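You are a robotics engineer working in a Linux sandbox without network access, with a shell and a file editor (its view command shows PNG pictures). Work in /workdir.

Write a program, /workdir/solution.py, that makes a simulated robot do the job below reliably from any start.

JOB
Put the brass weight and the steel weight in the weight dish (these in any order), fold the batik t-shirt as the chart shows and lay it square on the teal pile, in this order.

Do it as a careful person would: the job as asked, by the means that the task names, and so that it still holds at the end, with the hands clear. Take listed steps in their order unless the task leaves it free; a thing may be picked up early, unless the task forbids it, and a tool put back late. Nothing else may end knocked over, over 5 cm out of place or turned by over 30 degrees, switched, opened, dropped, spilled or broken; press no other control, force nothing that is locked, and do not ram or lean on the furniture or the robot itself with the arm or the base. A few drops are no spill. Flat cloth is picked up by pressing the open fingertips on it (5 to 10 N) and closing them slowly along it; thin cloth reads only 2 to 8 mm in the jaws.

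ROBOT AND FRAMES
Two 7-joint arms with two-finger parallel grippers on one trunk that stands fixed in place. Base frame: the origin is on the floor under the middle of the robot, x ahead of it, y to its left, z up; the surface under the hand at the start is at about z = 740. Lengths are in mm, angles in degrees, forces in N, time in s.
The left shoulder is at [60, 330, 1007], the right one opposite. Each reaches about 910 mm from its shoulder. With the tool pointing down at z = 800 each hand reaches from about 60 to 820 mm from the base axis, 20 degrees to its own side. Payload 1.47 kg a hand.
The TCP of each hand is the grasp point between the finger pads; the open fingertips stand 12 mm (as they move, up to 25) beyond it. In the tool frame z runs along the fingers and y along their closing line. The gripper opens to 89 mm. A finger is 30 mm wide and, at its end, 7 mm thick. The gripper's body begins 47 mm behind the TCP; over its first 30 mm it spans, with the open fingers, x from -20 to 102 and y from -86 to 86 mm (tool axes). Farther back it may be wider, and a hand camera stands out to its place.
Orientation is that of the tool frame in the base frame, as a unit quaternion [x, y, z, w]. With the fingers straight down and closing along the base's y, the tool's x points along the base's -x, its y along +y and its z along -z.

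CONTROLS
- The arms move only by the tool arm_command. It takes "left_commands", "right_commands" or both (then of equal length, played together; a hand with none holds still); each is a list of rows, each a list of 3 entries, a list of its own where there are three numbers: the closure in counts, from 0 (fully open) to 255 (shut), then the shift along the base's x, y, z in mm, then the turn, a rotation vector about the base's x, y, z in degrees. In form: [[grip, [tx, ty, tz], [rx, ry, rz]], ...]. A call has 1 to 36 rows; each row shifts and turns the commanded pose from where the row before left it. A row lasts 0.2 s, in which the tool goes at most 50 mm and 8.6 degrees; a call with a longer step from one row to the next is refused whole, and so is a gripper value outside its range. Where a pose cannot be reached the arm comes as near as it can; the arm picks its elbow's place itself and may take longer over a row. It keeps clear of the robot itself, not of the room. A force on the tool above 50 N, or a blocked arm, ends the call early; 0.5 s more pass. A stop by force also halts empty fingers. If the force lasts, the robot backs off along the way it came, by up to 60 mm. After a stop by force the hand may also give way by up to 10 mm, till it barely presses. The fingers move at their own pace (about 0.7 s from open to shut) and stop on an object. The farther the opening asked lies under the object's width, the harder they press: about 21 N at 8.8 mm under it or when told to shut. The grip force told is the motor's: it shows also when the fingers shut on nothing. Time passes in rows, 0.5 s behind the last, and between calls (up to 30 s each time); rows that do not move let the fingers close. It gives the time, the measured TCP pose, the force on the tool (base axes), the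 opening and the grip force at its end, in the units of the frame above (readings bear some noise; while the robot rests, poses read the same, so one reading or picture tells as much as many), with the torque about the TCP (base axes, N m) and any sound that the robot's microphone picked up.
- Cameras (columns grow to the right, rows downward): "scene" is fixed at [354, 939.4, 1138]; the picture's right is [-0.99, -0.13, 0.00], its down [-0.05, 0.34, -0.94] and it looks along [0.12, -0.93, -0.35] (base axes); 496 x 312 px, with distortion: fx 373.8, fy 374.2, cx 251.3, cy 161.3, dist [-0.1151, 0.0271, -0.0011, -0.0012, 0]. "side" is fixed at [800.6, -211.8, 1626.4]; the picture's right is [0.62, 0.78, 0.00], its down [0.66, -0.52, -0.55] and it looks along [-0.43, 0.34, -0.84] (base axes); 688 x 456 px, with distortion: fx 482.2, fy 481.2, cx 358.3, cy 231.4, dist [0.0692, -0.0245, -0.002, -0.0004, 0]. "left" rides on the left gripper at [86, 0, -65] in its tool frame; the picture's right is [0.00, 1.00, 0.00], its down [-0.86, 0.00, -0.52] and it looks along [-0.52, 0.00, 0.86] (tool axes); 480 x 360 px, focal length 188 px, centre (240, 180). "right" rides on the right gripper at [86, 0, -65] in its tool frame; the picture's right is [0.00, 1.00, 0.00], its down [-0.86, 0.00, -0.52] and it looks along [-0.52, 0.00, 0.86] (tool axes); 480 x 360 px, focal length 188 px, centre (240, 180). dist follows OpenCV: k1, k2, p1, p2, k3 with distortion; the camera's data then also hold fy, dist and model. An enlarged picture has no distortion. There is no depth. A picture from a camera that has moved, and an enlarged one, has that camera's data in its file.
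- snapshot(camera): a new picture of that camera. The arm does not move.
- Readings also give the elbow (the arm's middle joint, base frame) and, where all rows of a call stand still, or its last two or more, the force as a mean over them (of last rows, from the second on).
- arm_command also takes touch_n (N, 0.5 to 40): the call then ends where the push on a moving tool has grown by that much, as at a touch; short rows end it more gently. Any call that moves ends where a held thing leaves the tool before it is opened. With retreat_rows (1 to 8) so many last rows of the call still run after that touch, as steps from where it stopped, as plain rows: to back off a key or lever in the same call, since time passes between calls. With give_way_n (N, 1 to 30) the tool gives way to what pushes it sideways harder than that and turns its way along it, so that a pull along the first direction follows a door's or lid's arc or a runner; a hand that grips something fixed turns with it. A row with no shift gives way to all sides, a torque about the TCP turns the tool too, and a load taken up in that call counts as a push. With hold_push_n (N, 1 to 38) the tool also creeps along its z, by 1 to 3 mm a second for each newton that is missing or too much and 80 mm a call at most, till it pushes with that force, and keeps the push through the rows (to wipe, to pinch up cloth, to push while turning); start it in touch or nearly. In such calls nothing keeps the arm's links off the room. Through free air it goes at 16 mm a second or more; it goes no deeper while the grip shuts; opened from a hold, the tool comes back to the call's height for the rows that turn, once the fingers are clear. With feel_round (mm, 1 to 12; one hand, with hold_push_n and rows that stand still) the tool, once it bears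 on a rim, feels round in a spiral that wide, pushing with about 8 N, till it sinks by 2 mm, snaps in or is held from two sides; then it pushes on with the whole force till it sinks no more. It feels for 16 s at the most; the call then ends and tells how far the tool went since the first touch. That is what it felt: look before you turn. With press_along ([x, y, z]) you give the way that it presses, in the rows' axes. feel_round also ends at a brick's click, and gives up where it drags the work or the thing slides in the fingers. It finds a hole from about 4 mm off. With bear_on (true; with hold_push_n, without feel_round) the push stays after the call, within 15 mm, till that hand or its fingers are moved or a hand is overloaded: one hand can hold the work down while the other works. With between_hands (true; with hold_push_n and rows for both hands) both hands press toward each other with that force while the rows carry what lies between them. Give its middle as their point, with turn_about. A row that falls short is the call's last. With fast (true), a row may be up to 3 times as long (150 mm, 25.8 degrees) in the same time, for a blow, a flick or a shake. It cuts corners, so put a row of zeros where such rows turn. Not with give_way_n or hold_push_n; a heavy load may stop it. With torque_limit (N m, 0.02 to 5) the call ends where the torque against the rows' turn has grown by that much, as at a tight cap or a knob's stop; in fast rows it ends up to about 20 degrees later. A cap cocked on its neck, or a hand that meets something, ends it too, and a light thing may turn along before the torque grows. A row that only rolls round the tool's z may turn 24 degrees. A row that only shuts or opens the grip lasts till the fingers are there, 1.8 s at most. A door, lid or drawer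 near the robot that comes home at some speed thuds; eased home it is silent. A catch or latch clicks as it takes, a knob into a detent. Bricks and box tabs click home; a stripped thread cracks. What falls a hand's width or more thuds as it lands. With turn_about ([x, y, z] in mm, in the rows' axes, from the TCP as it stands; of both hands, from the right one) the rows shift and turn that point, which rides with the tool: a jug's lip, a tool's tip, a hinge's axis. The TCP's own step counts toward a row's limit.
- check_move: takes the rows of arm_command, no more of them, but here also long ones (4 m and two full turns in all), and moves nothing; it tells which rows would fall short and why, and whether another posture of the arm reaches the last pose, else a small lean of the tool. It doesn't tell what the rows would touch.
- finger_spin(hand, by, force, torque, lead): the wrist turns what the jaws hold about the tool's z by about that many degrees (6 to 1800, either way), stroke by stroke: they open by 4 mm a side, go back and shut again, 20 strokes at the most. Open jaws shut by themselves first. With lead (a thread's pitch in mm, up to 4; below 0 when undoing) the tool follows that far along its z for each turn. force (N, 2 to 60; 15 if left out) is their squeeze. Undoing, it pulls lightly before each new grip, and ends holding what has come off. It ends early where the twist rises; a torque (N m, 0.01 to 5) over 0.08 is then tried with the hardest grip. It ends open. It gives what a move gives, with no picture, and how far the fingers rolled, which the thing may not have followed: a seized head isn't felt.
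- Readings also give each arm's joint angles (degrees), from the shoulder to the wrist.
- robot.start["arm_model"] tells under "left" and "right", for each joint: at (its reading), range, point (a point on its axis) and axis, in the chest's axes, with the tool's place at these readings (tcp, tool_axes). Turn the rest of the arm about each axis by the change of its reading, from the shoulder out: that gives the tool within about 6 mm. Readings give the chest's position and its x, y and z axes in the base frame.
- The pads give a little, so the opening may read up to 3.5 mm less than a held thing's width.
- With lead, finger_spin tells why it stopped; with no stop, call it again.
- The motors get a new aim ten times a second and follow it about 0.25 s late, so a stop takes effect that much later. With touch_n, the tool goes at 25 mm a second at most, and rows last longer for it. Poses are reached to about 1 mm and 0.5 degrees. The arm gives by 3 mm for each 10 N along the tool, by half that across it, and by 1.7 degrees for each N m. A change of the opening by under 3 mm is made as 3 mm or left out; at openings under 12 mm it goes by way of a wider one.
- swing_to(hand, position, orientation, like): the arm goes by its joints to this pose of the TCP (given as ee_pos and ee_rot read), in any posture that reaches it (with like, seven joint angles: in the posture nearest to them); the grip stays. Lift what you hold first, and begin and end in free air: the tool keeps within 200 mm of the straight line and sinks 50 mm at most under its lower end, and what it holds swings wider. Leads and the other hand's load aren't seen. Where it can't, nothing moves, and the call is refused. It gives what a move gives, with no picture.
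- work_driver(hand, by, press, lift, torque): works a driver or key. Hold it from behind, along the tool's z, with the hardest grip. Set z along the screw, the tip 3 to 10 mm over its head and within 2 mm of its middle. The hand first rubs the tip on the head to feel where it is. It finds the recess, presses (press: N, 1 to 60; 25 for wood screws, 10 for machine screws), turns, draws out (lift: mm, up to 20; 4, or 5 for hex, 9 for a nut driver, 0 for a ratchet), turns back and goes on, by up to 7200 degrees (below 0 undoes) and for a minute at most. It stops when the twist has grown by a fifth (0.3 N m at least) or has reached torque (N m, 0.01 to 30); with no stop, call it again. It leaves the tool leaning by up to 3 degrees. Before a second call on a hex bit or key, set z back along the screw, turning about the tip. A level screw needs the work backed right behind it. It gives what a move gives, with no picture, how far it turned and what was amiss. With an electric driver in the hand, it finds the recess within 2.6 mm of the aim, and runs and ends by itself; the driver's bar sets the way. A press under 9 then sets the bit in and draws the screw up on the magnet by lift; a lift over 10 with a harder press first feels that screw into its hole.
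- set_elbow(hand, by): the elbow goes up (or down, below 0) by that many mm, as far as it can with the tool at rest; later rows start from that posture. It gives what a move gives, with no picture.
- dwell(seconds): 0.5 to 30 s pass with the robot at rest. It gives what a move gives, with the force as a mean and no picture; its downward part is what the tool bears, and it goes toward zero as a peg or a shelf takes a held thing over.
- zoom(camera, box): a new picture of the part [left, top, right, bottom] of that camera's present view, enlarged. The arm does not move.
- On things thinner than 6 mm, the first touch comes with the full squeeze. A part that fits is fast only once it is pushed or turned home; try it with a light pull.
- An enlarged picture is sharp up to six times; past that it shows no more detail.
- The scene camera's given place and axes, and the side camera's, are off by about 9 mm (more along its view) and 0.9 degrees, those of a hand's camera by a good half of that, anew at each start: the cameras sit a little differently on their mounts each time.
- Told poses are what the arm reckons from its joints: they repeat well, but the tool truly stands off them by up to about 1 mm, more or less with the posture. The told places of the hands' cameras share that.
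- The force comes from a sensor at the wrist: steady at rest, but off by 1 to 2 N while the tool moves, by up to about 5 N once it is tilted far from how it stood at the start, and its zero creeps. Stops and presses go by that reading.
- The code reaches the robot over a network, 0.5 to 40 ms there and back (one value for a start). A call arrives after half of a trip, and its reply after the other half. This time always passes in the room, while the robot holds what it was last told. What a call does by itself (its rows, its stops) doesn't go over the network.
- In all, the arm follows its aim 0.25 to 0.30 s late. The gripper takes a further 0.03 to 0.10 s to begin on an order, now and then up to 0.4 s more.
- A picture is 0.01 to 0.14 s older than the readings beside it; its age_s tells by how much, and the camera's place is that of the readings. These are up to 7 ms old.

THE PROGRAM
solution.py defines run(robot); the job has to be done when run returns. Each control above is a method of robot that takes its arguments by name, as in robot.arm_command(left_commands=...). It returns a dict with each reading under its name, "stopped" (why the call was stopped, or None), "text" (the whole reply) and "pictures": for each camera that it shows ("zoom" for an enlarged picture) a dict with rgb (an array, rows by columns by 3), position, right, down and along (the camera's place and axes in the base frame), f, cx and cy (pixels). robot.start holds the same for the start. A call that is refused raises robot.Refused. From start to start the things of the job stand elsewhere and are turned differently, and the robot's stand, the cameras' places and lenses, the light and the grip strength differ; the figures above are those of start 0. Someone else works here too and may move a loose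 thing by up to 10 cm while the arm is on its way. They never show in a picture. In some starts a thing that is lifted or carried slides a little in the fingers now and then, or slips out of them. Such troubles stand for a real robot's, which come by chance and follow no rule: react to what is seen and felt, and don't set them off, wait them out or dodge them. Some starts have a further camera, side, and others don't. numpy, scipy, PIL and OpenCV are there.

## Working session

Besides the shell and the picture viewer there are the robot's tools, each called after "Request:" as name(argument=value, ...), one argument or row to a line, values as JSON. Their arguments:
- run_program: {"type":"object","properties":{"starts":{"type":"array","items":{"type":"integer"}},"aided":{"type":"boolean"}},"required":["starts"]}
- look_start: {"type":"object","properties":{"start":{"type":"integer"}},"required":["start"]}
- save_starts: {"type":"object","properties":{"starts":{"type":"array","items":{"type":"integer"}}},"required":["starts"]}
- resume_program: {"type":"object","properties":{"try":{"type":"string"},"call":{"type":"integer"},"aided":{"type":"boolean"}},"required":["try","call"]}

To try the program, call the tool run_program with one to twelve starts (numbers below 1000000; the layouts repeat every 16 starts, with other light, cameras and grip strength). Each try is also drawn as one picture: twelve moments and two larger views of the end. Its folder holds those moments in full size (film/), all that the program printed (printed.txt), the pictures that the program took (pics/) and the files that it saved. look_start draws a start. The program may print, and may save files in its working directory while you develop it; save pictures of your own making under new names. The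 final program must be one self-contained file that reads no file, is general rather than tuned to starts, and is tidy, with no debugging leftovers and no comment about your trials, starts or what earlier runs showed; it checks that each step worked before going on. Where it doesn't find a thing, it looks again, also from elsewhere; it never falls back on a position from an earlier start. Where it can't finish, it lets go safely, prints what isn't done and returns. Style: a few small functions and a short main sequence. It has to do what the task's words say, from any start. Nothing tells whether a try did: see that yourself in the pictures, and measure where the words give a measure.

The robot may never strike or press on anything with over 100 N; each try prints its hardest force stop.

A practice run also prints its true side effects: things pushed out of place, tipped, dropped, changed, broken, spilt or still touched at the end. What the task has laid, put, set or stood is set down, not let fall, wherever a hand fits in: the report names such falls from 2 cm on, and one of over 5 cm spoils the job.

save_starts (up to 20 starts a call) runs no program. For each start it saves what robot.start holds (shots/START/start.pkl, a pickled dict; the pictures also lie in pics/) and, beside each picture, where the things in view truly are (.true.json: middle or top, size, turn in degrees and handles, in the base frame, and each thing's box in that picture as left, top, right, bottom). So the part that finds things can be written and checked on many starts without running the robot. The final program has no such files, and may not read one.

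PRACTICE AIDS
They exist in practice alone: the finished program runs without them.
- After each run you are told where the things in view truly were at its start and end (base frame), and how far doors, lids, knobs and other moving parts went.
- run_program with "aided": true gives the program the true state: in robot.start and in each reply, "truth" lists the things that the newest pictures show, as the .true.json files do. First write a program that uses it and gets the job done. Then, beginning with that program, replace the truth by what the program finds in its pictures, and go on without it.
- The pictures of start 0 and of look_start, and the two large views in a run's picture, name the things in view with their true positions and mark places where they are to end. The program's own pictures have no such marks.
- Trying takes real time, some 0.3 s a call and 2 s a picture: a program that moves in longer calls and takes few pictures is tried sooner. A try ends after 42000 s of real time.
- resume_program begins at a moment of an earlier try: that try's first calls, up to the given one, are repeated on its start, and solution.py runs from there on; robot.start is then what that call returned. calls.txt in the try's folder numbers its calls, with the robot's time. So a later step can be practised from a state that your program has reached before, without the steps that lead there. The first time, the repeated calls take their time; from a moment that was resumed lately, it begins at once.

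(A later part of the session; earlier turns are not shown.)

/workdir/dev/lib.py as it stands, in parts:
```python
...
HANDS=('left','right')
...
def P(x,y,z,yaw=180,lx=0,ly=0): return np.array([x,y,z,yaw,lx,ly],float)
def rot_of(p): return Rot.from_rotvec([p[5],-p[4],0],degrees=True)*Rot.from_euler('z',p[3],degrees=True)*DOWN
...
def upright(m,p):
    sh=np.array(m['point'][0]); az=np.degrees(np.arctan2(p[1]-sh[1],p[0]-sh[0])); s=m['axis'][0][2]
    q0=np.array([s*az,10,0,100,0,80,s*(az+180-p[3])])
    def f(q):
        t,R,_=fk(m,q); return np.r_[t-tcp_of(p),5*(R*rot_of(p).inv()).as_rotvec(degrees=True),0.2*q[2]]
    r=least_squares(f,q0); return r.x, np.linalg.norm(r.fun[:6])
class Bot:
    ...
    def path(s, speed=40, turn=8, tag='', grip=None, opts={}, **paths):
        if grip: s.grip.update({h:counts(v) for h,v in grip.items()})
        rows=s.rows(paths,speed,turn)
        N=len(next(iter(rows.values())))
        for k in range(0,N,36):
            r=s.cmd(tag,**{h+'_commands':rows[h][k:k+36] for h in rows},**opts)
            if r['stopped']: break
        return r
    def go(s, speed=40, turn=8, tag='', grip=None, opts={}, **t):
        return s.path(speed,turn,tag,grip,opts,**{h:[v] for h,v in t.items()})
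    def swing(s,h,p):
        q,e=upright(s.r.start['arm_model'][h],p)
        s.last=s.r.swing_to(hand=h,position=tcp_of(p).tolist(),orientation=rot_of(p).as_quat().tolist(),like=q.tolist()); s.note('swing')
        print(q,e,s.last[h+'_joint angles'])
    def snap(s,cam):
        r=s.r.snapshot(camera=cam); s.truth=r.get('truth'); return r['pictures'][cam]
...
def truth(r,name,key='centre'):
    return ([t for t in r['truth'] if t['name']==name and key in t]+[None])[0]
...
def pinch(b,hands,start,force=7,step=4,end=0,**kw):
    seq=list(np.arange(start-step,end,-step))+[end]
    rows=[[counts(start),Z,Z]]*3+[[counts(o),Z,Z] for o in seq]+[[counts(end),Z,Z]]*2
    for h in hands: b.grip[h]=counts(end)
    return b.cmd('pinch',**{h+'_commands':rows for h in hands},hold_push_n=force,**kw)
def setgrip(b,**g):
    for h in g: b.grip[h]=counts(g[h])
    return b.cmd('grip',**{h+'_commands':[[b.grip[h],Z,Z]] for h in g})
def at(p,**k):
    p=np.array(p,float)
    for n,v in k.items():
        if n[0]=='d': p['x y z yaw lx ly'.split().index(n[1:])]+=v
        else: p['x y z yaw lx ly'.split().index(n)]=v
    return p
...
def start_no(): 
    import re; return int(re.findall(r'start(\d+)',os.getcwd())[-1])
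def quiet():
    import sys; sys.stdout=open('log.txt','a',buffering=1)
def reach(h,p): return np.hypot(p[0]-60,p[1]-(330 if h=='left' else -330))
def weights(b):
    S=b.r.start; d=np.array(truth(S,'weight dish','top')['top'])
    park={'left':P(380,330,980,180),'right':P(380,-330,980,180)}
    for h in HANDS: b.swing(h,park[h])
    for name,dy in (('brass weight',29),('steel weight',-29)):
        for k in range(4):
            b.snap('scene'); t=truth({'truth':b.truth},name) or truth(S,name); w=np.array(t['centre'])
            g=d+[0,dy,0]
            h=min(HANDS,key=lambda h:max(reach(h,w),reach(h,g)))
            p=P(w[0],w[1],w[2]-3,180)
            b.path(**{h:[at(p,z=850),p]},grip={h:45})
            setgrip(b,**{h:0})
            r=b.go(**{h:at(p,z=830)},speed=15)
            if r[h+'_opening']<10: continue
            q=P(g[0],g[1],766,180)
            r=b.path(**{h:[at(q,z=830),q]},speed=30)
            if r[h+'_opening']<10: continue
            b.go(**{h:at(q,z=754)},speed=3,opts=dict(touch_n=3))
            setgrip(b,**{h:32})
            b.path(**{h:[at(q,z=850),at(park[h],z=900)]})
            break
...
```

View /workdir/pics/v.png

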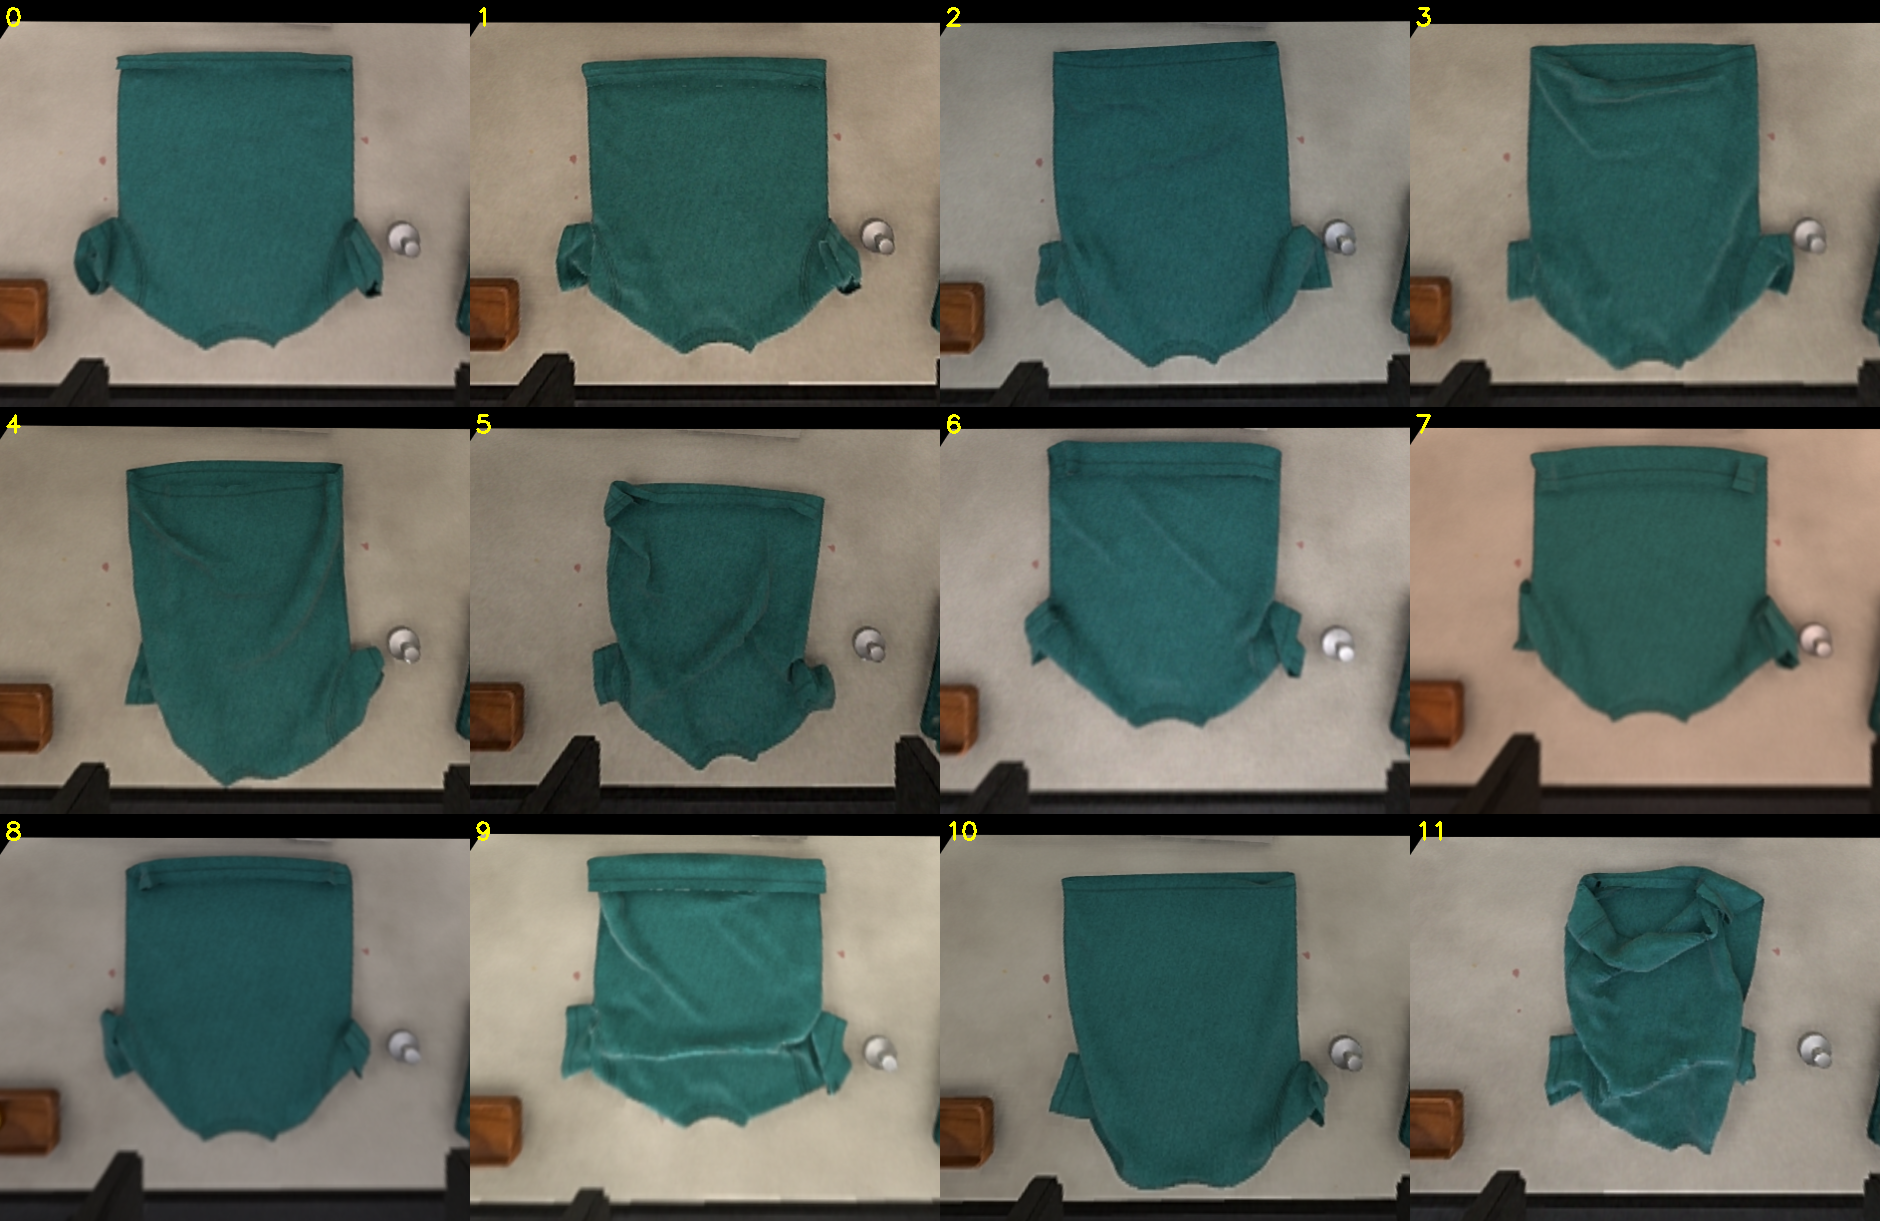

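View /workdir/pics/v2.png

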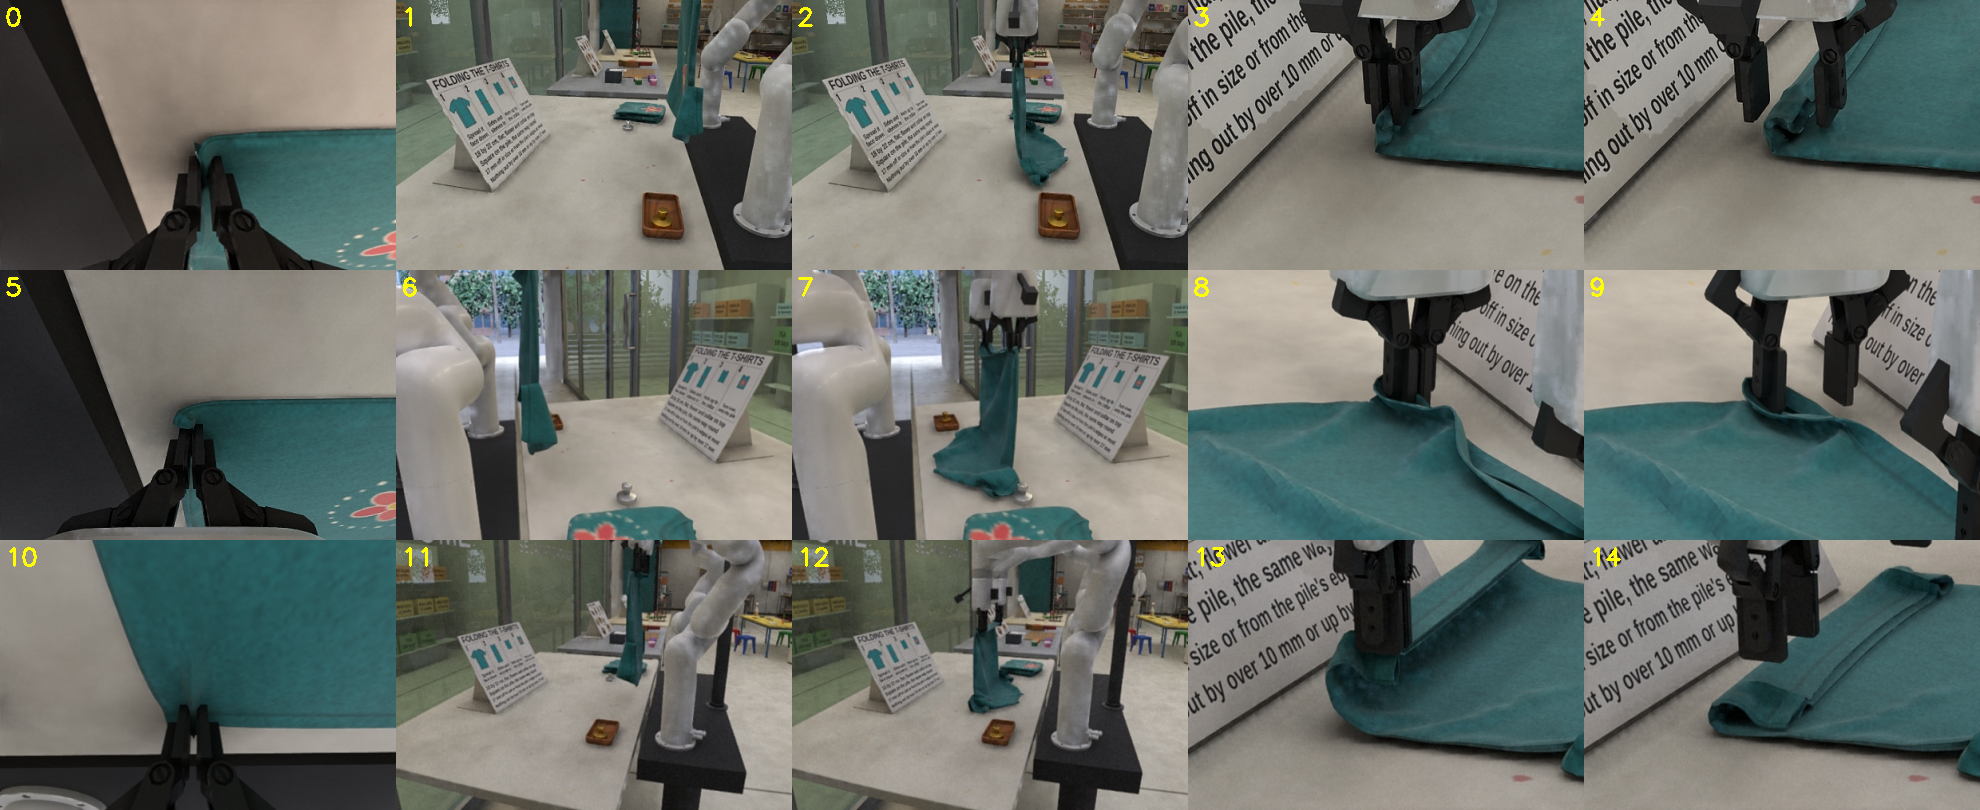

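```bash
cd /workdir
python3 - <<'EOF'
import re
s=open('/workdir/dev/lib.py').read()
s=s[:s.index('def weights(b):')]
s+='''
SH={'left':np.array([60,330,1007.]),'right':np.array([60,-330,1007.])}
def stretch(h,p):
    z=rot_of(p).apply([0,0,1]); d=p[:3]-272*z-SH[h]; ax=d@z; rad=np.linalg.norm(d-ax*z)
    return np.hypot(ax,rad-76)
def fit(h,p,limit=632,toward=None):
    p=np.array(p,float); d=p[:2]-SH[h][:2] if toward is None else np.array(toward,float); d/=np.linalg.norm(d)
    for k in range(70):
        if stretch(h,p)<=limit: break
        p[4:]+=d
    return p
def other(h): return 'left' if h=='right' else 'right'
PARK={'left':P(330,480,950,180),'right':P(330,-520,950,140)}
def weights(b):
    S=b.r.start; d=np.array(truth(S,'weight dish','top')['top'])
    for h in HANDS: b.swing(h,PARK[h])
    for name,dy in (('brass weight',29),('steel weight',-29)):
        for k in range(4):
            b.snap('scene'); t=truth({'truth':b.truth},name) or truth(S,name); w=np.array(t['centre'])
            g=d+[0,dy,0]
            h=min(HANDS,key=lambda h:max(reach(h,w),reach(h,g)))
            p=P(w[0],w[1],w[2]-3,180)
            b.path(**{h:[at(p,z=830),p]},grip={h:45},speed=48)
            setgrip(b,**{h:0})
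            r=b.go(**{h:at(p,z=810)},speed=20)
            if r[h+'_opening']<10: continue
            q=P(g[0],g[1],761,180)
            r=b.path(**{h:[at(q,z=810),q]},speed=35)
            if r[h+'_opening']<10: continue
            setgrip(b,**{h:32})
            b.path(**{h:[at(q,z=830),PARK[h]]},speed=48)
            break
def look(b,h='right',c=(450,-30),z=1020):
    o=other(h); s=1 if o=='left' else -1
    b.go(**{h:fit(h,P(c[0]+50,c[1]-s*40,z,180)),o:P(380,s*420,950,180)},grip={h:89},speed=48)
    return b.snap(h)
def seq(*a): return {h:[p[h] for p in a] for h in a[0]}
def dirv(a): return np.array([np.cos(np.radians(a)),np.sin(np.radians(a))])
def shirt(b): return truth({'truth':b.truth},'batik t-shirt')
'''
open('/workdir/dev/lib.py','w').write(s)
EOF
cat > solution.py <<'EOF'
import sys; sys.path.insert(0,'/workdir/dev')
from lib import *
B=dict(op=32,lean0=20,keep=1,drag=25,lean=35,zr=10,sweep=0, op2=30,off2=4,lean2=35,z2=14,sw2=0,arc=.8,kind='across',step=11)
V=[{},dict(op=44,op2=40),dict(lean=0,sweep=1,lean2=0,sw2=1),dict(lean=20,sweep=1,lean2=20,sw2=1),
   dict(drag=60,op2=24),dict(drag=0,off2=-5),dict(keep=0,lean2=45,arc=.55),dict(op=24,kind='along',lean2=25),
   dict(lean0=25,zr=22,z2=26),dict(step=32,op2=24,off2=-5,sw2=1),dict(lean=45,lean2=0,sw2=1,op2=24)]
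def probe(b):
    for xr in (260,320,400):
      for y0,y1 in ((200,-230),(100,-330),(230,-200)):
        for near in HANDS:
          for la,lb in ((0,0),(20,0),(20,-15),(35,0)):
            far=other(near)
            def hands(y,z,ly=0): return {near:fit(near,P(xr+25,y,z,{'left':0,'right':360}[near],la,ly)),far:fit(far,P(xr+155,y,z,180,lb,ly))}
            mid={near:P(xr+25,(1 if near=='left' else -1)*200,950,{'left':0,'right':360}[near]),far:P(xr+155,(1 if far=='left' else -1)*200,950,180)}
            rows=b.rows(seq(mid,hands(-20,900),hands(y0,780),hands(-20,900),hands(y1,780)),speed=2000,turn=100)
            t=time.time(); r=b.r.check_move(**{h+'_commands':rows[h] for h in rows})
            print(xr,y0,y1,near,la,lb,len(rows['left']),round(time.time()-t,1),r['text'])
def run(robot):
    quiet(); b=Bot(robot); S=robot.start; k=start_no()//16
    weights(b)
    if k==11: return probe(b)
    v=dict(B,**V[k]); print(v)
    c=np.array(truth(S,'batik t-shirt')['own_corners']); hx=c[:2,0].mean(); yc=c[:2,1].mean(); xe=hx-40
    ims=[]
    l0=v['lean0']; half=(415+15*np.cos(np.radians(l0))-8-18)/2; zc=15*np.sin(np.radians(l0))
    def bar(x,y,z,ang,lx=0,l=l0):
        d=dirv(ang); m=np.array([x,y])
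        return dict(left=fit('left',P(*(m-half*d),z,180+ang,lx)),right=fit('right',P(*(m+half*d),z+zc*l/l0,180+ang,lx+l*d[0],l*d[1])))
    x0=hx+18+half; y0=yc+90
    b.path(**seq(bar(x0-40,y0,850,0),bar(x0,y0,790,0),bar(x0,y0,746,0)),grip={'left':v['op'],'right':v['op']},speed=48)
    pinch(b,HANDS,v['op'],step=v['step'],press_along=[0,0,-1])
    ims+=[b.snap('left'),b.snap('right')]
    xr=xe+70; xt=xr+335+v['drag']; l=l0*v['keep']
    b.path(**seq(bar(x0,y0-10,790,0),bar(x0-10,y0-70,960,0),bar(x0,y0-110,1085,-20,0,l),bar(xt-30,yc,1090,-75,0,l),bar(xt,yc,1085,-90,0,l)),speed=35,turn=7)
    ims+=[b.snap('scene')]
    b.path(**seq(bar(xt-20,yc,1055,-90,0,l),bar(xt-130,yc,950,-90,v['lean']/2,l)),speed=25)
    ims+=[b.snap('scene')]
    zr=742+v['zr']
    b.path(**seq(bar(xr+50,yc,zr+35,-90,v['lean'],l),bar(xr+8,yc,zr,-90,v['lean'],l)),speed=25)
    setgrip(b,left=22,right=22)
    if v['sweep']: b.path(**seq(bar(xr,yc,752,-90,v['lean'],l),bar(xr-35,yc,750,-90,v['lean'],l),bar(xr-35,yc,830,-90,v['lean'],l)),speed=20)
    else: b.path(**seq(bar(xr-20,yc,zr+15,-90,v['lean'],l),bar(xr-20,yc,830,-90,v['lean'],l)),speed=25)
    ims+=[look(b,'right',(xr+170,yc))]
    t=shirt(b); print(t); c=np.array(t['own_corners'])
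    pickle.dump(ims,open('ims.pkl','wb'))
    o=v['op2']; off=v['off2']
    ins=o/2-off; dm=o-off; yaw=90
    if v['kind']=='along': ins=12; dm=27; yaw=180
    G={'left':(c[1][0],c[1][1]-(20 if yaw==90 else 25),76),'right':(c[2][0]-(0 if yaw==90 else 10),c[2][1]+7,162 if yaw==90 else 152)}
    def arc(a,z=0,dx=0):
        out={}
        for h,(x,y,R) in G.items():
            r=(R-ins)*(1-a/180)+(R-dm-3)*a/180
            out[h]=fit(h,P(x-R+r*np.cos(np.radians(a))+dx,y,746+v['arc']*r*np.sin(np.radians(a))+(v['z2']-4)*a/180+z,yaw,v['lean2']*a/180))
        return out
    b.path(**seq(arc(0,60),arc(0)),grip={'left':o,'right':o},speed=48)
    pinch(b,HANDS,o,step=v['step'],press_along=[0,0,-1])
    ims+=[b.snap('left'),b.snap('right')]
    b.path(**seq(*[arc(a) for a in range(15,181,15)]),speed=35)
    ims+=[b.snap('left'),b.snap('right')]
    setgrip(b,left=22,right=22)
    if v['sw2']: b.path(**seq(arc(180,0,-45),arc(180,70,-45)),speed=20)
    else: b.path(**seq(arc(180,15,-28),arc(180,70,-28)),speed=25)
    ims+=[look(b,'right',(xr+100,yc),950)]
    print(shirt(b))
    pickle.dump(ims,open('ims.pkl','wb'))
EOF
python3 - <<'EOF'
import sys; sys.path.insert(0,'/workdir/dev')
from lib import *
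st=pickle.load(open('/workdir/shots/0/start.pkl','rb'))
m=st['arm_model']
for p in (P(795,60,750,180,20),P(795,60,750,180,25),P(745,110,750,180,25),P(700,-200,1090,90,0),P(645,110,750,180,20)):
    print(stretch('right',p),upright(m['right'],p),fit('right',p))
print(upright(m['left'],PARK['left']),upright(m['right'],PARK['right']))
EOF
```

```text
678.8794207617376 (array([31.4, 82.5, -4.2, 22.9, -7.3, 54.9, 34.4]), np.float64(24.579355424478486)) [795.   60.  750.  180.   32.4   6.6]
662.5901930653922 (array([ 31.8,  83.4,  -3.4,  22.8, -12.1,  51.7,  37.6]), np.float64(11.591086737825439)) [795.   60.  750.  180.   33.8   4.7]
649.4636870309948 (array([ 36.7,  83. ,  -0.3,  22.7, -17.6,  55.1,  44.3]), np.float64(0.7363712420237377)) [745.  110.  750.  180.   29.2   2.7]
677.5207815610421 (array([ 11.5,  48. ,   0. ,  22.9,  -0. , 106.2, 101.5]), np.float64(21.523467413491492)) [ 700.  -200.  1090.    90.     9.8    2. ]
586.9043052272119 (array([ 40. ,  54.3,  -0. ,  72.9, -20.4,  39. ,  54.4]), np.float64(3.112064434706621e-13)) [645. 110. 750. 180.  20.   0.]
(array([-29. , -32.5,  -0. , 145.2,   0. ,  67.3, -29. ]), np.float64(1.950135030349389e-11)) (array([-35.1, -27.8,  -0. , 141.9,  -0. ,  65.9,   4.9]), np.float64(1.6272506527739564e-12))
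```

```bash
cd /workdir && cat solution.py
```

```text
import sys; sys.path.insert(0,'/workdir/dev')
from lib import *
B=dict(op=32,lean0=20,keep=1,drag=25,lean=35,zr=10,sweep=0, op2=30,off2=4,lean2=35,z2=14,sw2=0,arc=.8,kind='across',step=11)
V=[{},dict(op=44,op2=40),dict(lean=0,sweep=1,lean2=0,sw2=1),dict(lean=20,sweep=1,lean2=20,sw2=1),
   dict(drag=60,op2=24),dict(drag=0,off2=-5),dict(keep=0,lean2=45,arc=.55),dict(op=24,kind='along',lean2=25),
   dict(lean0=25,zr=22,z2=26),dict(step=32,op2=24,off2=-5,sw2=1),dict(lean=45,lean2=0,sw2=1,op2=24)]
def probe(b):
    for xr in (260,320,400):
      for y0,y1 in ((200,-230),(100,-330),(230,-200)):
        for near in HANDS:
          for la,lb in ((0,0),(20,0),(20,-15),(35,0)):
            far=other(near)
            def hands(y,z,ly=0): return {near:fit(near,P(xr+25,y,z,{'left':0,'right':360}[near],la,ly)),far:fit(far,P(xr+155,y,z,180,lb,ly))}
            mid={near:P(xr+25,(1 if near=='left' else -1)*200,950,{'left':0,'right':360}[near]),far:P(xr+155,(1 if far=='left' else -1)*200,950,180)}
            rows=b.rows(seq(mid,hands(-20,900),hands(y0,780),hands(-20,900),hands(y1,780)),speed=2000,turn=100)
            t=time.time(); r=b.r.check_move(**{h+'_commands':rows[h] for h in rows})
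            print(xr,y0,y1,near,la,lb,len(rows['left']),round(time.time()-t,1),r['text'])
def run(robot):
    quiet(); b=Bot(robot); S=robot.start; k=start_no()//16
    weights(b)
    if k==11: return probe(b)
    v=dict(B,**V[k]); print(v)
    c=np.array(truth(S,'batik t-shirt')['own_corners']); hx=c[:2,0].mean(); yc=c[:2,1].mean(); xe=hx-40
    ims=[]
    l0=v['lean0']; half=(415+15*np.cos(np.radians(l0))-8-18)/2; zc=15*np.sin(np.radians(l0))
    def bar(x,y,z,ang,lx=0,l=l0):
        d=dirv(ang); m=np.array([x,y])
        return dict(left=fit('left',P(*(m-half*d),z,180+ang,lx)),right=fit('right',P(*(m+half*d),z+zc*l/l0,180+ang,lx+l*d[0],l*d[1])))
    x0=hx+18+half; y0=yc+90
    b.path(**seq(bar(x0-40,y0,850,0),bar(x0,y0,790,0),bar(x0,y0,746,0)),grip={'left':v['op'],'right':v['op']},speed=48)
    pinch(b,HANDS,v['op'],step=v['step'],press_along=[0,0,-1])
    ims+=[b.snap('left'),b.snap('right')]
    xr=xe+70; xt=xr+335+v['drag']; l=l0*v['keep']
    b.path(**seq(bar(x0,y0-10,790,0),bar(x0-10,y0-70,960,0),bar(x0,y0-110,1085,-20,0,l),bar(xt-30,yc,1090,-75,0,l),bar(xt,yc,1085,-90,0,l)),speed=35,turn=7)
    ims+=[b.snap('scene')]
    b.path(**seq(bar(xt-20,yc,1055,-90,0,l),bar(xt-130,yc,950,-90,v['lean']/2,l)),speed=25)
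    ims+=[b.snap('scene')]
    zr=742+v['zr']
    b.path(**seq(bar(xr+50,yc,zr+35,-90,v['lean'],l),bar(xr+8,yc,zr,-90,v['lean'],l)),speed=25)
    setgrip(b,left=22,right=22)
    if v['sweep']: b.path(**seq(bar(xr,yc,752,-90,v['lean'],l),bar(xr-35,yc,750,-90,v['lean'],l),bar(xr-35,yc,830,-90,v['lean'],l)),speed=20)
    else: b.path(**seq(bar(xr-20,yc,zr+15,-90,v['lean'],l),bar(xr-20,yc,830,-90,v['lean'],l)),speed=25)
    ims+=[look(b,'right',(xr+170,yc))]
    t=shirt(b); print(t); c=np.array(t['own_corners'])
    pickle.dump(ims,open('ims.pkl','wb'))
    o=v['op2']; off=v['off2']
    ins=o/2-off; dm=o-off; yaw=90
    if v['kind']=='along': ins=12; dm=27; yaw=180
    G={'left':(c[1][0],c[1][1]-(20 if yaw==90 else 25),76),'right':(c[2][0]-(0 if yaw==90 else 10),c[2][1]+7,162 if yaw==90 else 152)}
    def arc(a,z=0,dx=0):
        out={}
        for h,(x,y,R) in G.items():
            r=(R-ins)*(1-a/180)+(R-dm-3)*a/180
            out[h]=fit(h,P(x-R+r*np.cos(np.radians(a))+dx,y,746+v['arc']*r*np.sin(np.radians(a))+(v['z2']-4)*a/180+z,yaw,v['lean2']*a/180))
        return out
    b.path(**seq(arc(0,60),arc(0)),grip={'left':o,'right':o},speed=48)
    pinch(b,HANDS,o,step=v['step'],press_along=[0,0,-1])
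    ims+=[b.snap('left'),b.snap('right')]
    b.path(**seq(*[arc(a) for a in range(15,181,15)]),speed=35)
    ims+=[b.snap('left'),b.snap('right')]
    setgrip(b,left=22,right=22)
    if v['sw2']: b.path(**seq(arc(180,0,-45),arc(180,70,-45)),speed=20)
    else: b.path(**seq(arc(180,15,-28),arc(180,70,-28)),speed=25)
    ims+=[look(b,'right',(xr+100,yc),950)]
    print(shirt(b))
    pickle.dump(ims,open('ims.pkl','wb'))
```

```bash
cd /workdir && cat dev/lib.py && ls runs | tail -30 && ls dev
```

```text
import time, pickle, os
import numpy as np, cv2
from scipy.spatial.transform import Rotation as Rot
from scipy.optimize import least_squares
np.set_printoptions(precision=1, suppress=True, linewidth=200)
DOWN = Rot.from_quat([0,1,0,0])
HANDS=('left','right')
TIP=25.
Z=[0,0,0]
def P(x,y,z,yaw=180,lx=0,ly=0): return np.array([x,y,z,yaw,lx,ly],float)
def rot_of(p): return Rot.from_rotvec([p[5],-p[4],0],degrees=True)*Rot.from_euler('z',p[3],degrees=True)*DOWN
def tcp_of(p): return p[:3]-TIP*rot_of(p).apply([0,0,1])
def counts(mm): return int(round(255*(1-mm/89.)))
def fk(m,q,chest=np.array([0,0,1007.])):
    R=Rot.identity(); t=np.zeros(3); pts=[]
    for a,p,d in zip(m['axis'],m['point'],np.array(q)-m['at']):
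        pts.append(R.apply(p)+t+chest)
        r=Rot.from_rotvec(np.array(a)/np.linalg.norm(a)*d,degrees=True)
        t=t+R.apply(p-r.apply(p)); R=R*r
    return R.apply(m['tcp'])+t+chest, R*Rot.from_matrix(np.array(m['tool_axes']).T), pts
def upright(m,p):
    sh=np.array(m['point'][0]); az=np.degrees(np.arctan2(p[1]-sh[1],p[0]-sh[0])); s=m['axis'][0][2]
    q0=np.array([s*az,10,0,100,0,80,s*(az+180-p[3])])
    def f(q):
        t,R,_=fk(m,q); return np.r_[t-tcp_of(p),5*(R*rot_of(p).inv()).as_rotvec(degrees=True),0.2*q[2]]
    r=least_squares(f,q0); return r.x, np.linalg.norm(r.fun[:6])
class Bot:
    def __init__(s, robot):
        s.r=robot; s.last=robot.start; s.t0=time.time()
        s.grip={h:(counts(robot.start[h+'_opening']) if robot.start[h+'_finger_force']<5 else 255) for h in HANDS}
        s.fixed={}
    def tcp(s,h): return np.array(s.last[h+'_ee_pos'],float)
    def rot(s,h): return Rot.from_quat(s.last[h+'_ee_rot'])
    def pose(s,h):
        R=s.rot(h); z=R.apply([0,0,1]); n=np.hypot(z[0],z[1]); a=np.degrees(np.arctan2(n,-z[2])); l=z[:2]/max(n,1e-9)*a
        x=(Rot.from_rotvec([l[1],-l[0],0],degrees=True).inv()*R).apply([-1,0,0]); yaw=np.degrees(np.arctan2(x[1],x[0]))
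        p=s.tcp(h)+TIP*z; sg=1 if h=='right' else -1
        az=np.degrees(np.arctan2(p[1]+sg*330,p[0]-60)); g=az+180-sg*s.last[h+'_joint angles'][6]
        yaw+=360*round((g-yaw)/360)
        return np.r_[p,yaw,l]
    def note(s,tag):
        r=s.last
        ex=[k for k in r if 'out of reach' in k]
        print(f"[{tag}] t={r['time']:.1f} real={time.time()-s.t0:.0f} {(r.get('stopped') or '')[:70]}", *[f"| {h[0]} {s.pose(h)} F{np.array(r[h+'_force'])} o={r[h+'_opening']}" for h in HANDS], *[k[:5]+' '+str(r[k]) for k in ex], flush=True)
    def cmd(s, tag='', **kw):
        s.last=s.r.arm_command(**kw); s.note(tag); return s.last
    def rows(s,paths,speed=40,turn=8):
        seq={h:[s.pose(h)] for h in paths}
        for i in range(len(next(iter(paths.values())))):
            d={h:np.array(paths[h][i],float)-seq[h][-1] for h in paths}
            n=1
            for h,v in d.items():
                roll=np.linalg.norm(v[:3])<3 and np.linalg.norm(v[4:])<.7 and False
                n=max(n,int(np.ceil(max(np.linalg.norm(tcp_of(seq[h][-1]+v)-tcp_of(seq[h][-1]))/speed,np.linalg.norm(v[3:])/turn)-1e-6)))
            for h in paths: a=seq[h][-1]; seq[h]+=[a+d[h]*(k+1)/n for k in range(n)]
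        return {h:[[int(s.grip[h]),(tcp_of(b)-tcp_of(a)).tolist(),(rot_of(b)*rot_of(a).inv()).as_rotvec(degrees=True).tolist()] for a,b in zip(q,q[1:])] for h,q in seq.items()}
    def path(s, speed=40, turn=8, tag='', grip=None, opts={}, **paths):
        if grip: s.grip.update({h:counts(v) for h,v in grip.items()})
        rows=s.rows(paths,speed,turn)
        N=len(next(iter(rows.values())))
        for k in range(0,N,36):
            r=s.cmd(tag,**{h+'_commands':rows[h][k:k+36] for h in rows},**opts)
            if r['stopped']: break
        return r
    def go(s, speed=40, turn=8, tag='', grip=None, opts={}, **t):
        return s.path(speed,turn,tag,grip,opts,**{h:[v] for h,v in t.items()})
    def swing(s,h,p):
        q,e=upright(s.r.start['arm_model'][h],p)
        s.last=s.r.swing_to(hand=h,position=tcp_of(p).tolist(),orientation=rot_of(p).as_quat().tolist(),like=q.tolist()); s.note('swing')
        print(q,e,s.last[h+'_joint angles'])
    def snap(s,cam):
        r=s.r.snapshot(camera=cam); s.truth=r.get('truth'); return r['pictures'][cam]
    def joints(s): print(*[s.last[h+'_joint angles'] for h in HANDS])
def truth(r,name,key='centre'):
    return ([t for t in r['truth'] if t['name']==name and key in t]+[None])[0]
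def project(pic,X):
    d=np.asarray(X,float)-pic['position']; x,y,z=d@pic['right'],d@pic['down'],d@pic['along']
    x,y=x/z,y/z
    if 'dist' in pic:
        k1,k2,p1,p2,k3=pic['dist']; r2=x*x+y*y; q=1+k1*r2+k2*r2*r2
        x,y=x*q+2*p1*x*y+p2*(r2+2*x*x), y*q+p1*(r2+2*y*y)+2*p2*x*y
    return np.stack([pic['cx']+pic['f']*x,pic['cy']+pic.get('fy',pic['f'])*y],-1)
def zoom_at(b,cam,X,half):
    if cam not in b.fixed: b.fixed[cam]=b.r.start['pictures'].get(cam) or b.snap(cam)
    pic=b.fixed[cam]; X=np.asarray(X,float)[:3]
    u,v=project(pic,X); s=pic['f']*half/np.linalg.norm(X-pic['position'])
    H,W=pic['rgb'].shape[:2]; sy=s*H/W
    return b.r.zoom(camera=cam,box=[int(max(0,u-s)),int(max(0,v-sy)),int(min(W,u+s)),int(min(H,v+sy))])['pictures']['zoom']
def sheet(name,ims,cols=3,w=560,h=380):
    ims=[cv2.resize((i['rgb'] if isinstance(i,dict) else i)[:,:,::-1],(w,h),interpolation=cv2.INTER_AREA) for i in ims]
    for k,i in enumerate(ims): cv2.putText(i,str(k),(5,25),0,0.8,(0,255,255),2)
    while len(ims)%cols: ims.append(np.zeros_like(ims[0]))
    cv2.imwrite(name,np.vstack([np.hstack(ims[i:i+cols]) for i in range(0,len(ims),cols)]))
def pinch(b,hands,start,force=7,step=4,end=0,**kw):
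    seq=list(np.arange(start-step,end,-step))+[end]
    rows=[[counts(start),Z,Z]]*3+[[counts(o),Z,Z] for o in seq]+[[counts(end),Z,Z]]*2
    for h in hands: b.grip[h]=counts(end)
    return b.cmd('pinch',**{h+'_commands':rows for h in hands},hold_push_n=force,**kw)
def setgrip(b,**g):
    for h in g: b.grip[h]=counts(g[h])
    return b.cmd('grip',**{h+'_commands':[[b.grip[h],Z,Z]] for h in g})
def at(p,**k):
    p=np.array(p,float)
    for n,v in k.items():
        if n[0]=='d': p['x y z yaw lx ly'.split().index(n[1:])]+=v
        else: p['x y z yaw lx ly'.split().index(n)]=v
    return p
def ortho(pic,x0,x1,y0,y1,z=742.,s=1.):
    """top view: rows go from x1 (top) down to x0, columns from y1 (left) to y0"""
    X,Y=np.meshgrid(np.arange(x1,x0,-s),np.arange(y1,y0,-s),indexing='ij')
    Pw=np.stack([X,Y,np.full_like(X,z,dtype=float)],-1)
    uv=project(pic,Pw).astype(np.float32)
    uv[((Pw-pic['position'])@pic['along'])<10]=-10
    return cv2.remap(pic['rgb'],uv[...,0]-.5,uv[...,1]-.5,cv2.INTER_LINEAR)
def grid(im,x1,y1,s=1.,step=50):
    im=im.copy(); H,W=im.shape[:2]
    for x in range(int(x1//step*step),int(x1-H*s),-step):
        r=int((x1-x)/s); im[r,::3]=(255,255,0); cv2.putText(im,str(x),(2,r-2),0,.35,(255,255,255))
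    for y in range(int(y1//step*step),int(y1-W*s),-step):
        c=int((y1-y)/s); im[::3,c]=(255,255,0); cv2.putText(im,str(y),(c+1,10),0,.35,(255,255,255))
    return im
def start_no(): 
    import re; return int(re.findall(r'start(\d+)',os.getcwd())[-1])
def quiet():
    import sys; sys.stdout=open('log.txt','a',buffering=1)
def reach(h,p): return np.hypot(p[0]-60,p[1]-(330 if h=='left' else -330))

SH={'left':np.array([60,330,1007.]),'right':np.array([60,-330,1007.])}
def stretch(h,p):
    z=rot_of(p).apply([0,0,1]); d=p[:3]-272*z-SH[h]; ax=d@z; rad=np.linalg.norm(d-ax*z)
    return np.hypot(ax,rad-76)
def fit(h,p,limit=632,toward=None):
    p=np.array(p,float); d=p[:2]-SH[h][:2] if toward is None else np.array(toward,float); d/=np.linalg.norm(d)
    for k in range(70):
        if stretch(h,p)<=limit: break
        p[4:]+=d
    return p
def other(h): return 'left' if h=='right' else 'right'
PARK={'left':P(330,480,950,180),'right':P(330,-520,950,140)}
def weights(b):
    S=b.r.start; d=np.array(truth(S,'weight dish','top')['top'])
    for h in HANDS: b.swing(h,PARK[h])
    for name,dy in (('brass weight',29),('steel weight',-29)):
        for k in range(4):
            b.snap('scene'); t=truth({'truth':b.truth},name) or truth(S,name); w=np.array(t['centre'])
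            g=d+[0,dy,0]
            h=min(HANDS,key=lambda h:max(reach(h,w),reach(h,g)))
            p=P(w[0],w[1],w[2]-3,180)
            b.path(**{h:[at(p,z=830),p]},grip={h:45},speed=48)
            setgrip(b,**{h:0})
            r=b.go(**{h:at(p,z=810)},speed=20)
            if r[h+'_opening']<10: continue
            q=P(g[0],g[1],761,180)
            r=b.path(**{h:[at(q,z=810),q]},speed=35)
            if r[h+'_opening']<10: continue
            setgrip(b,**{h:32})
            b.path(**{h:[at(q,z=830),PARK[h]]},speed=48)
            break
def look(b,h='right',c=(450,-30),z=1020):
    o=other(h); s=1 if o=='left' else -1
    b.go(**{h:fit(h,P(c[0]+50,c[1]-s*40,z,180)),o:P(380,s*420,950,180)},grip={h:89},speed=48)
    return b.snap(h)
def seq(*a): return {h:[p[h] for p in a] for h in a[0]}
def dirv(a): return np.array([np.cos(np.radians(a)),np.sin(np.radians(a))])
def shirt(b): return truth({'truth':b.truth},'batik t-shirt')
002_start0
003_start0
004_start0
005_start0
006_start0
007_start0
007_start1
007_start12
007_start14
007_start6
007_start9
008_start0
008_start112
008_start128
008_start144
008_start16
008_start160
008_start176
008_start32
008_start48
008_start64
008_start80
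008_start96
__pycache__
lib.py
```

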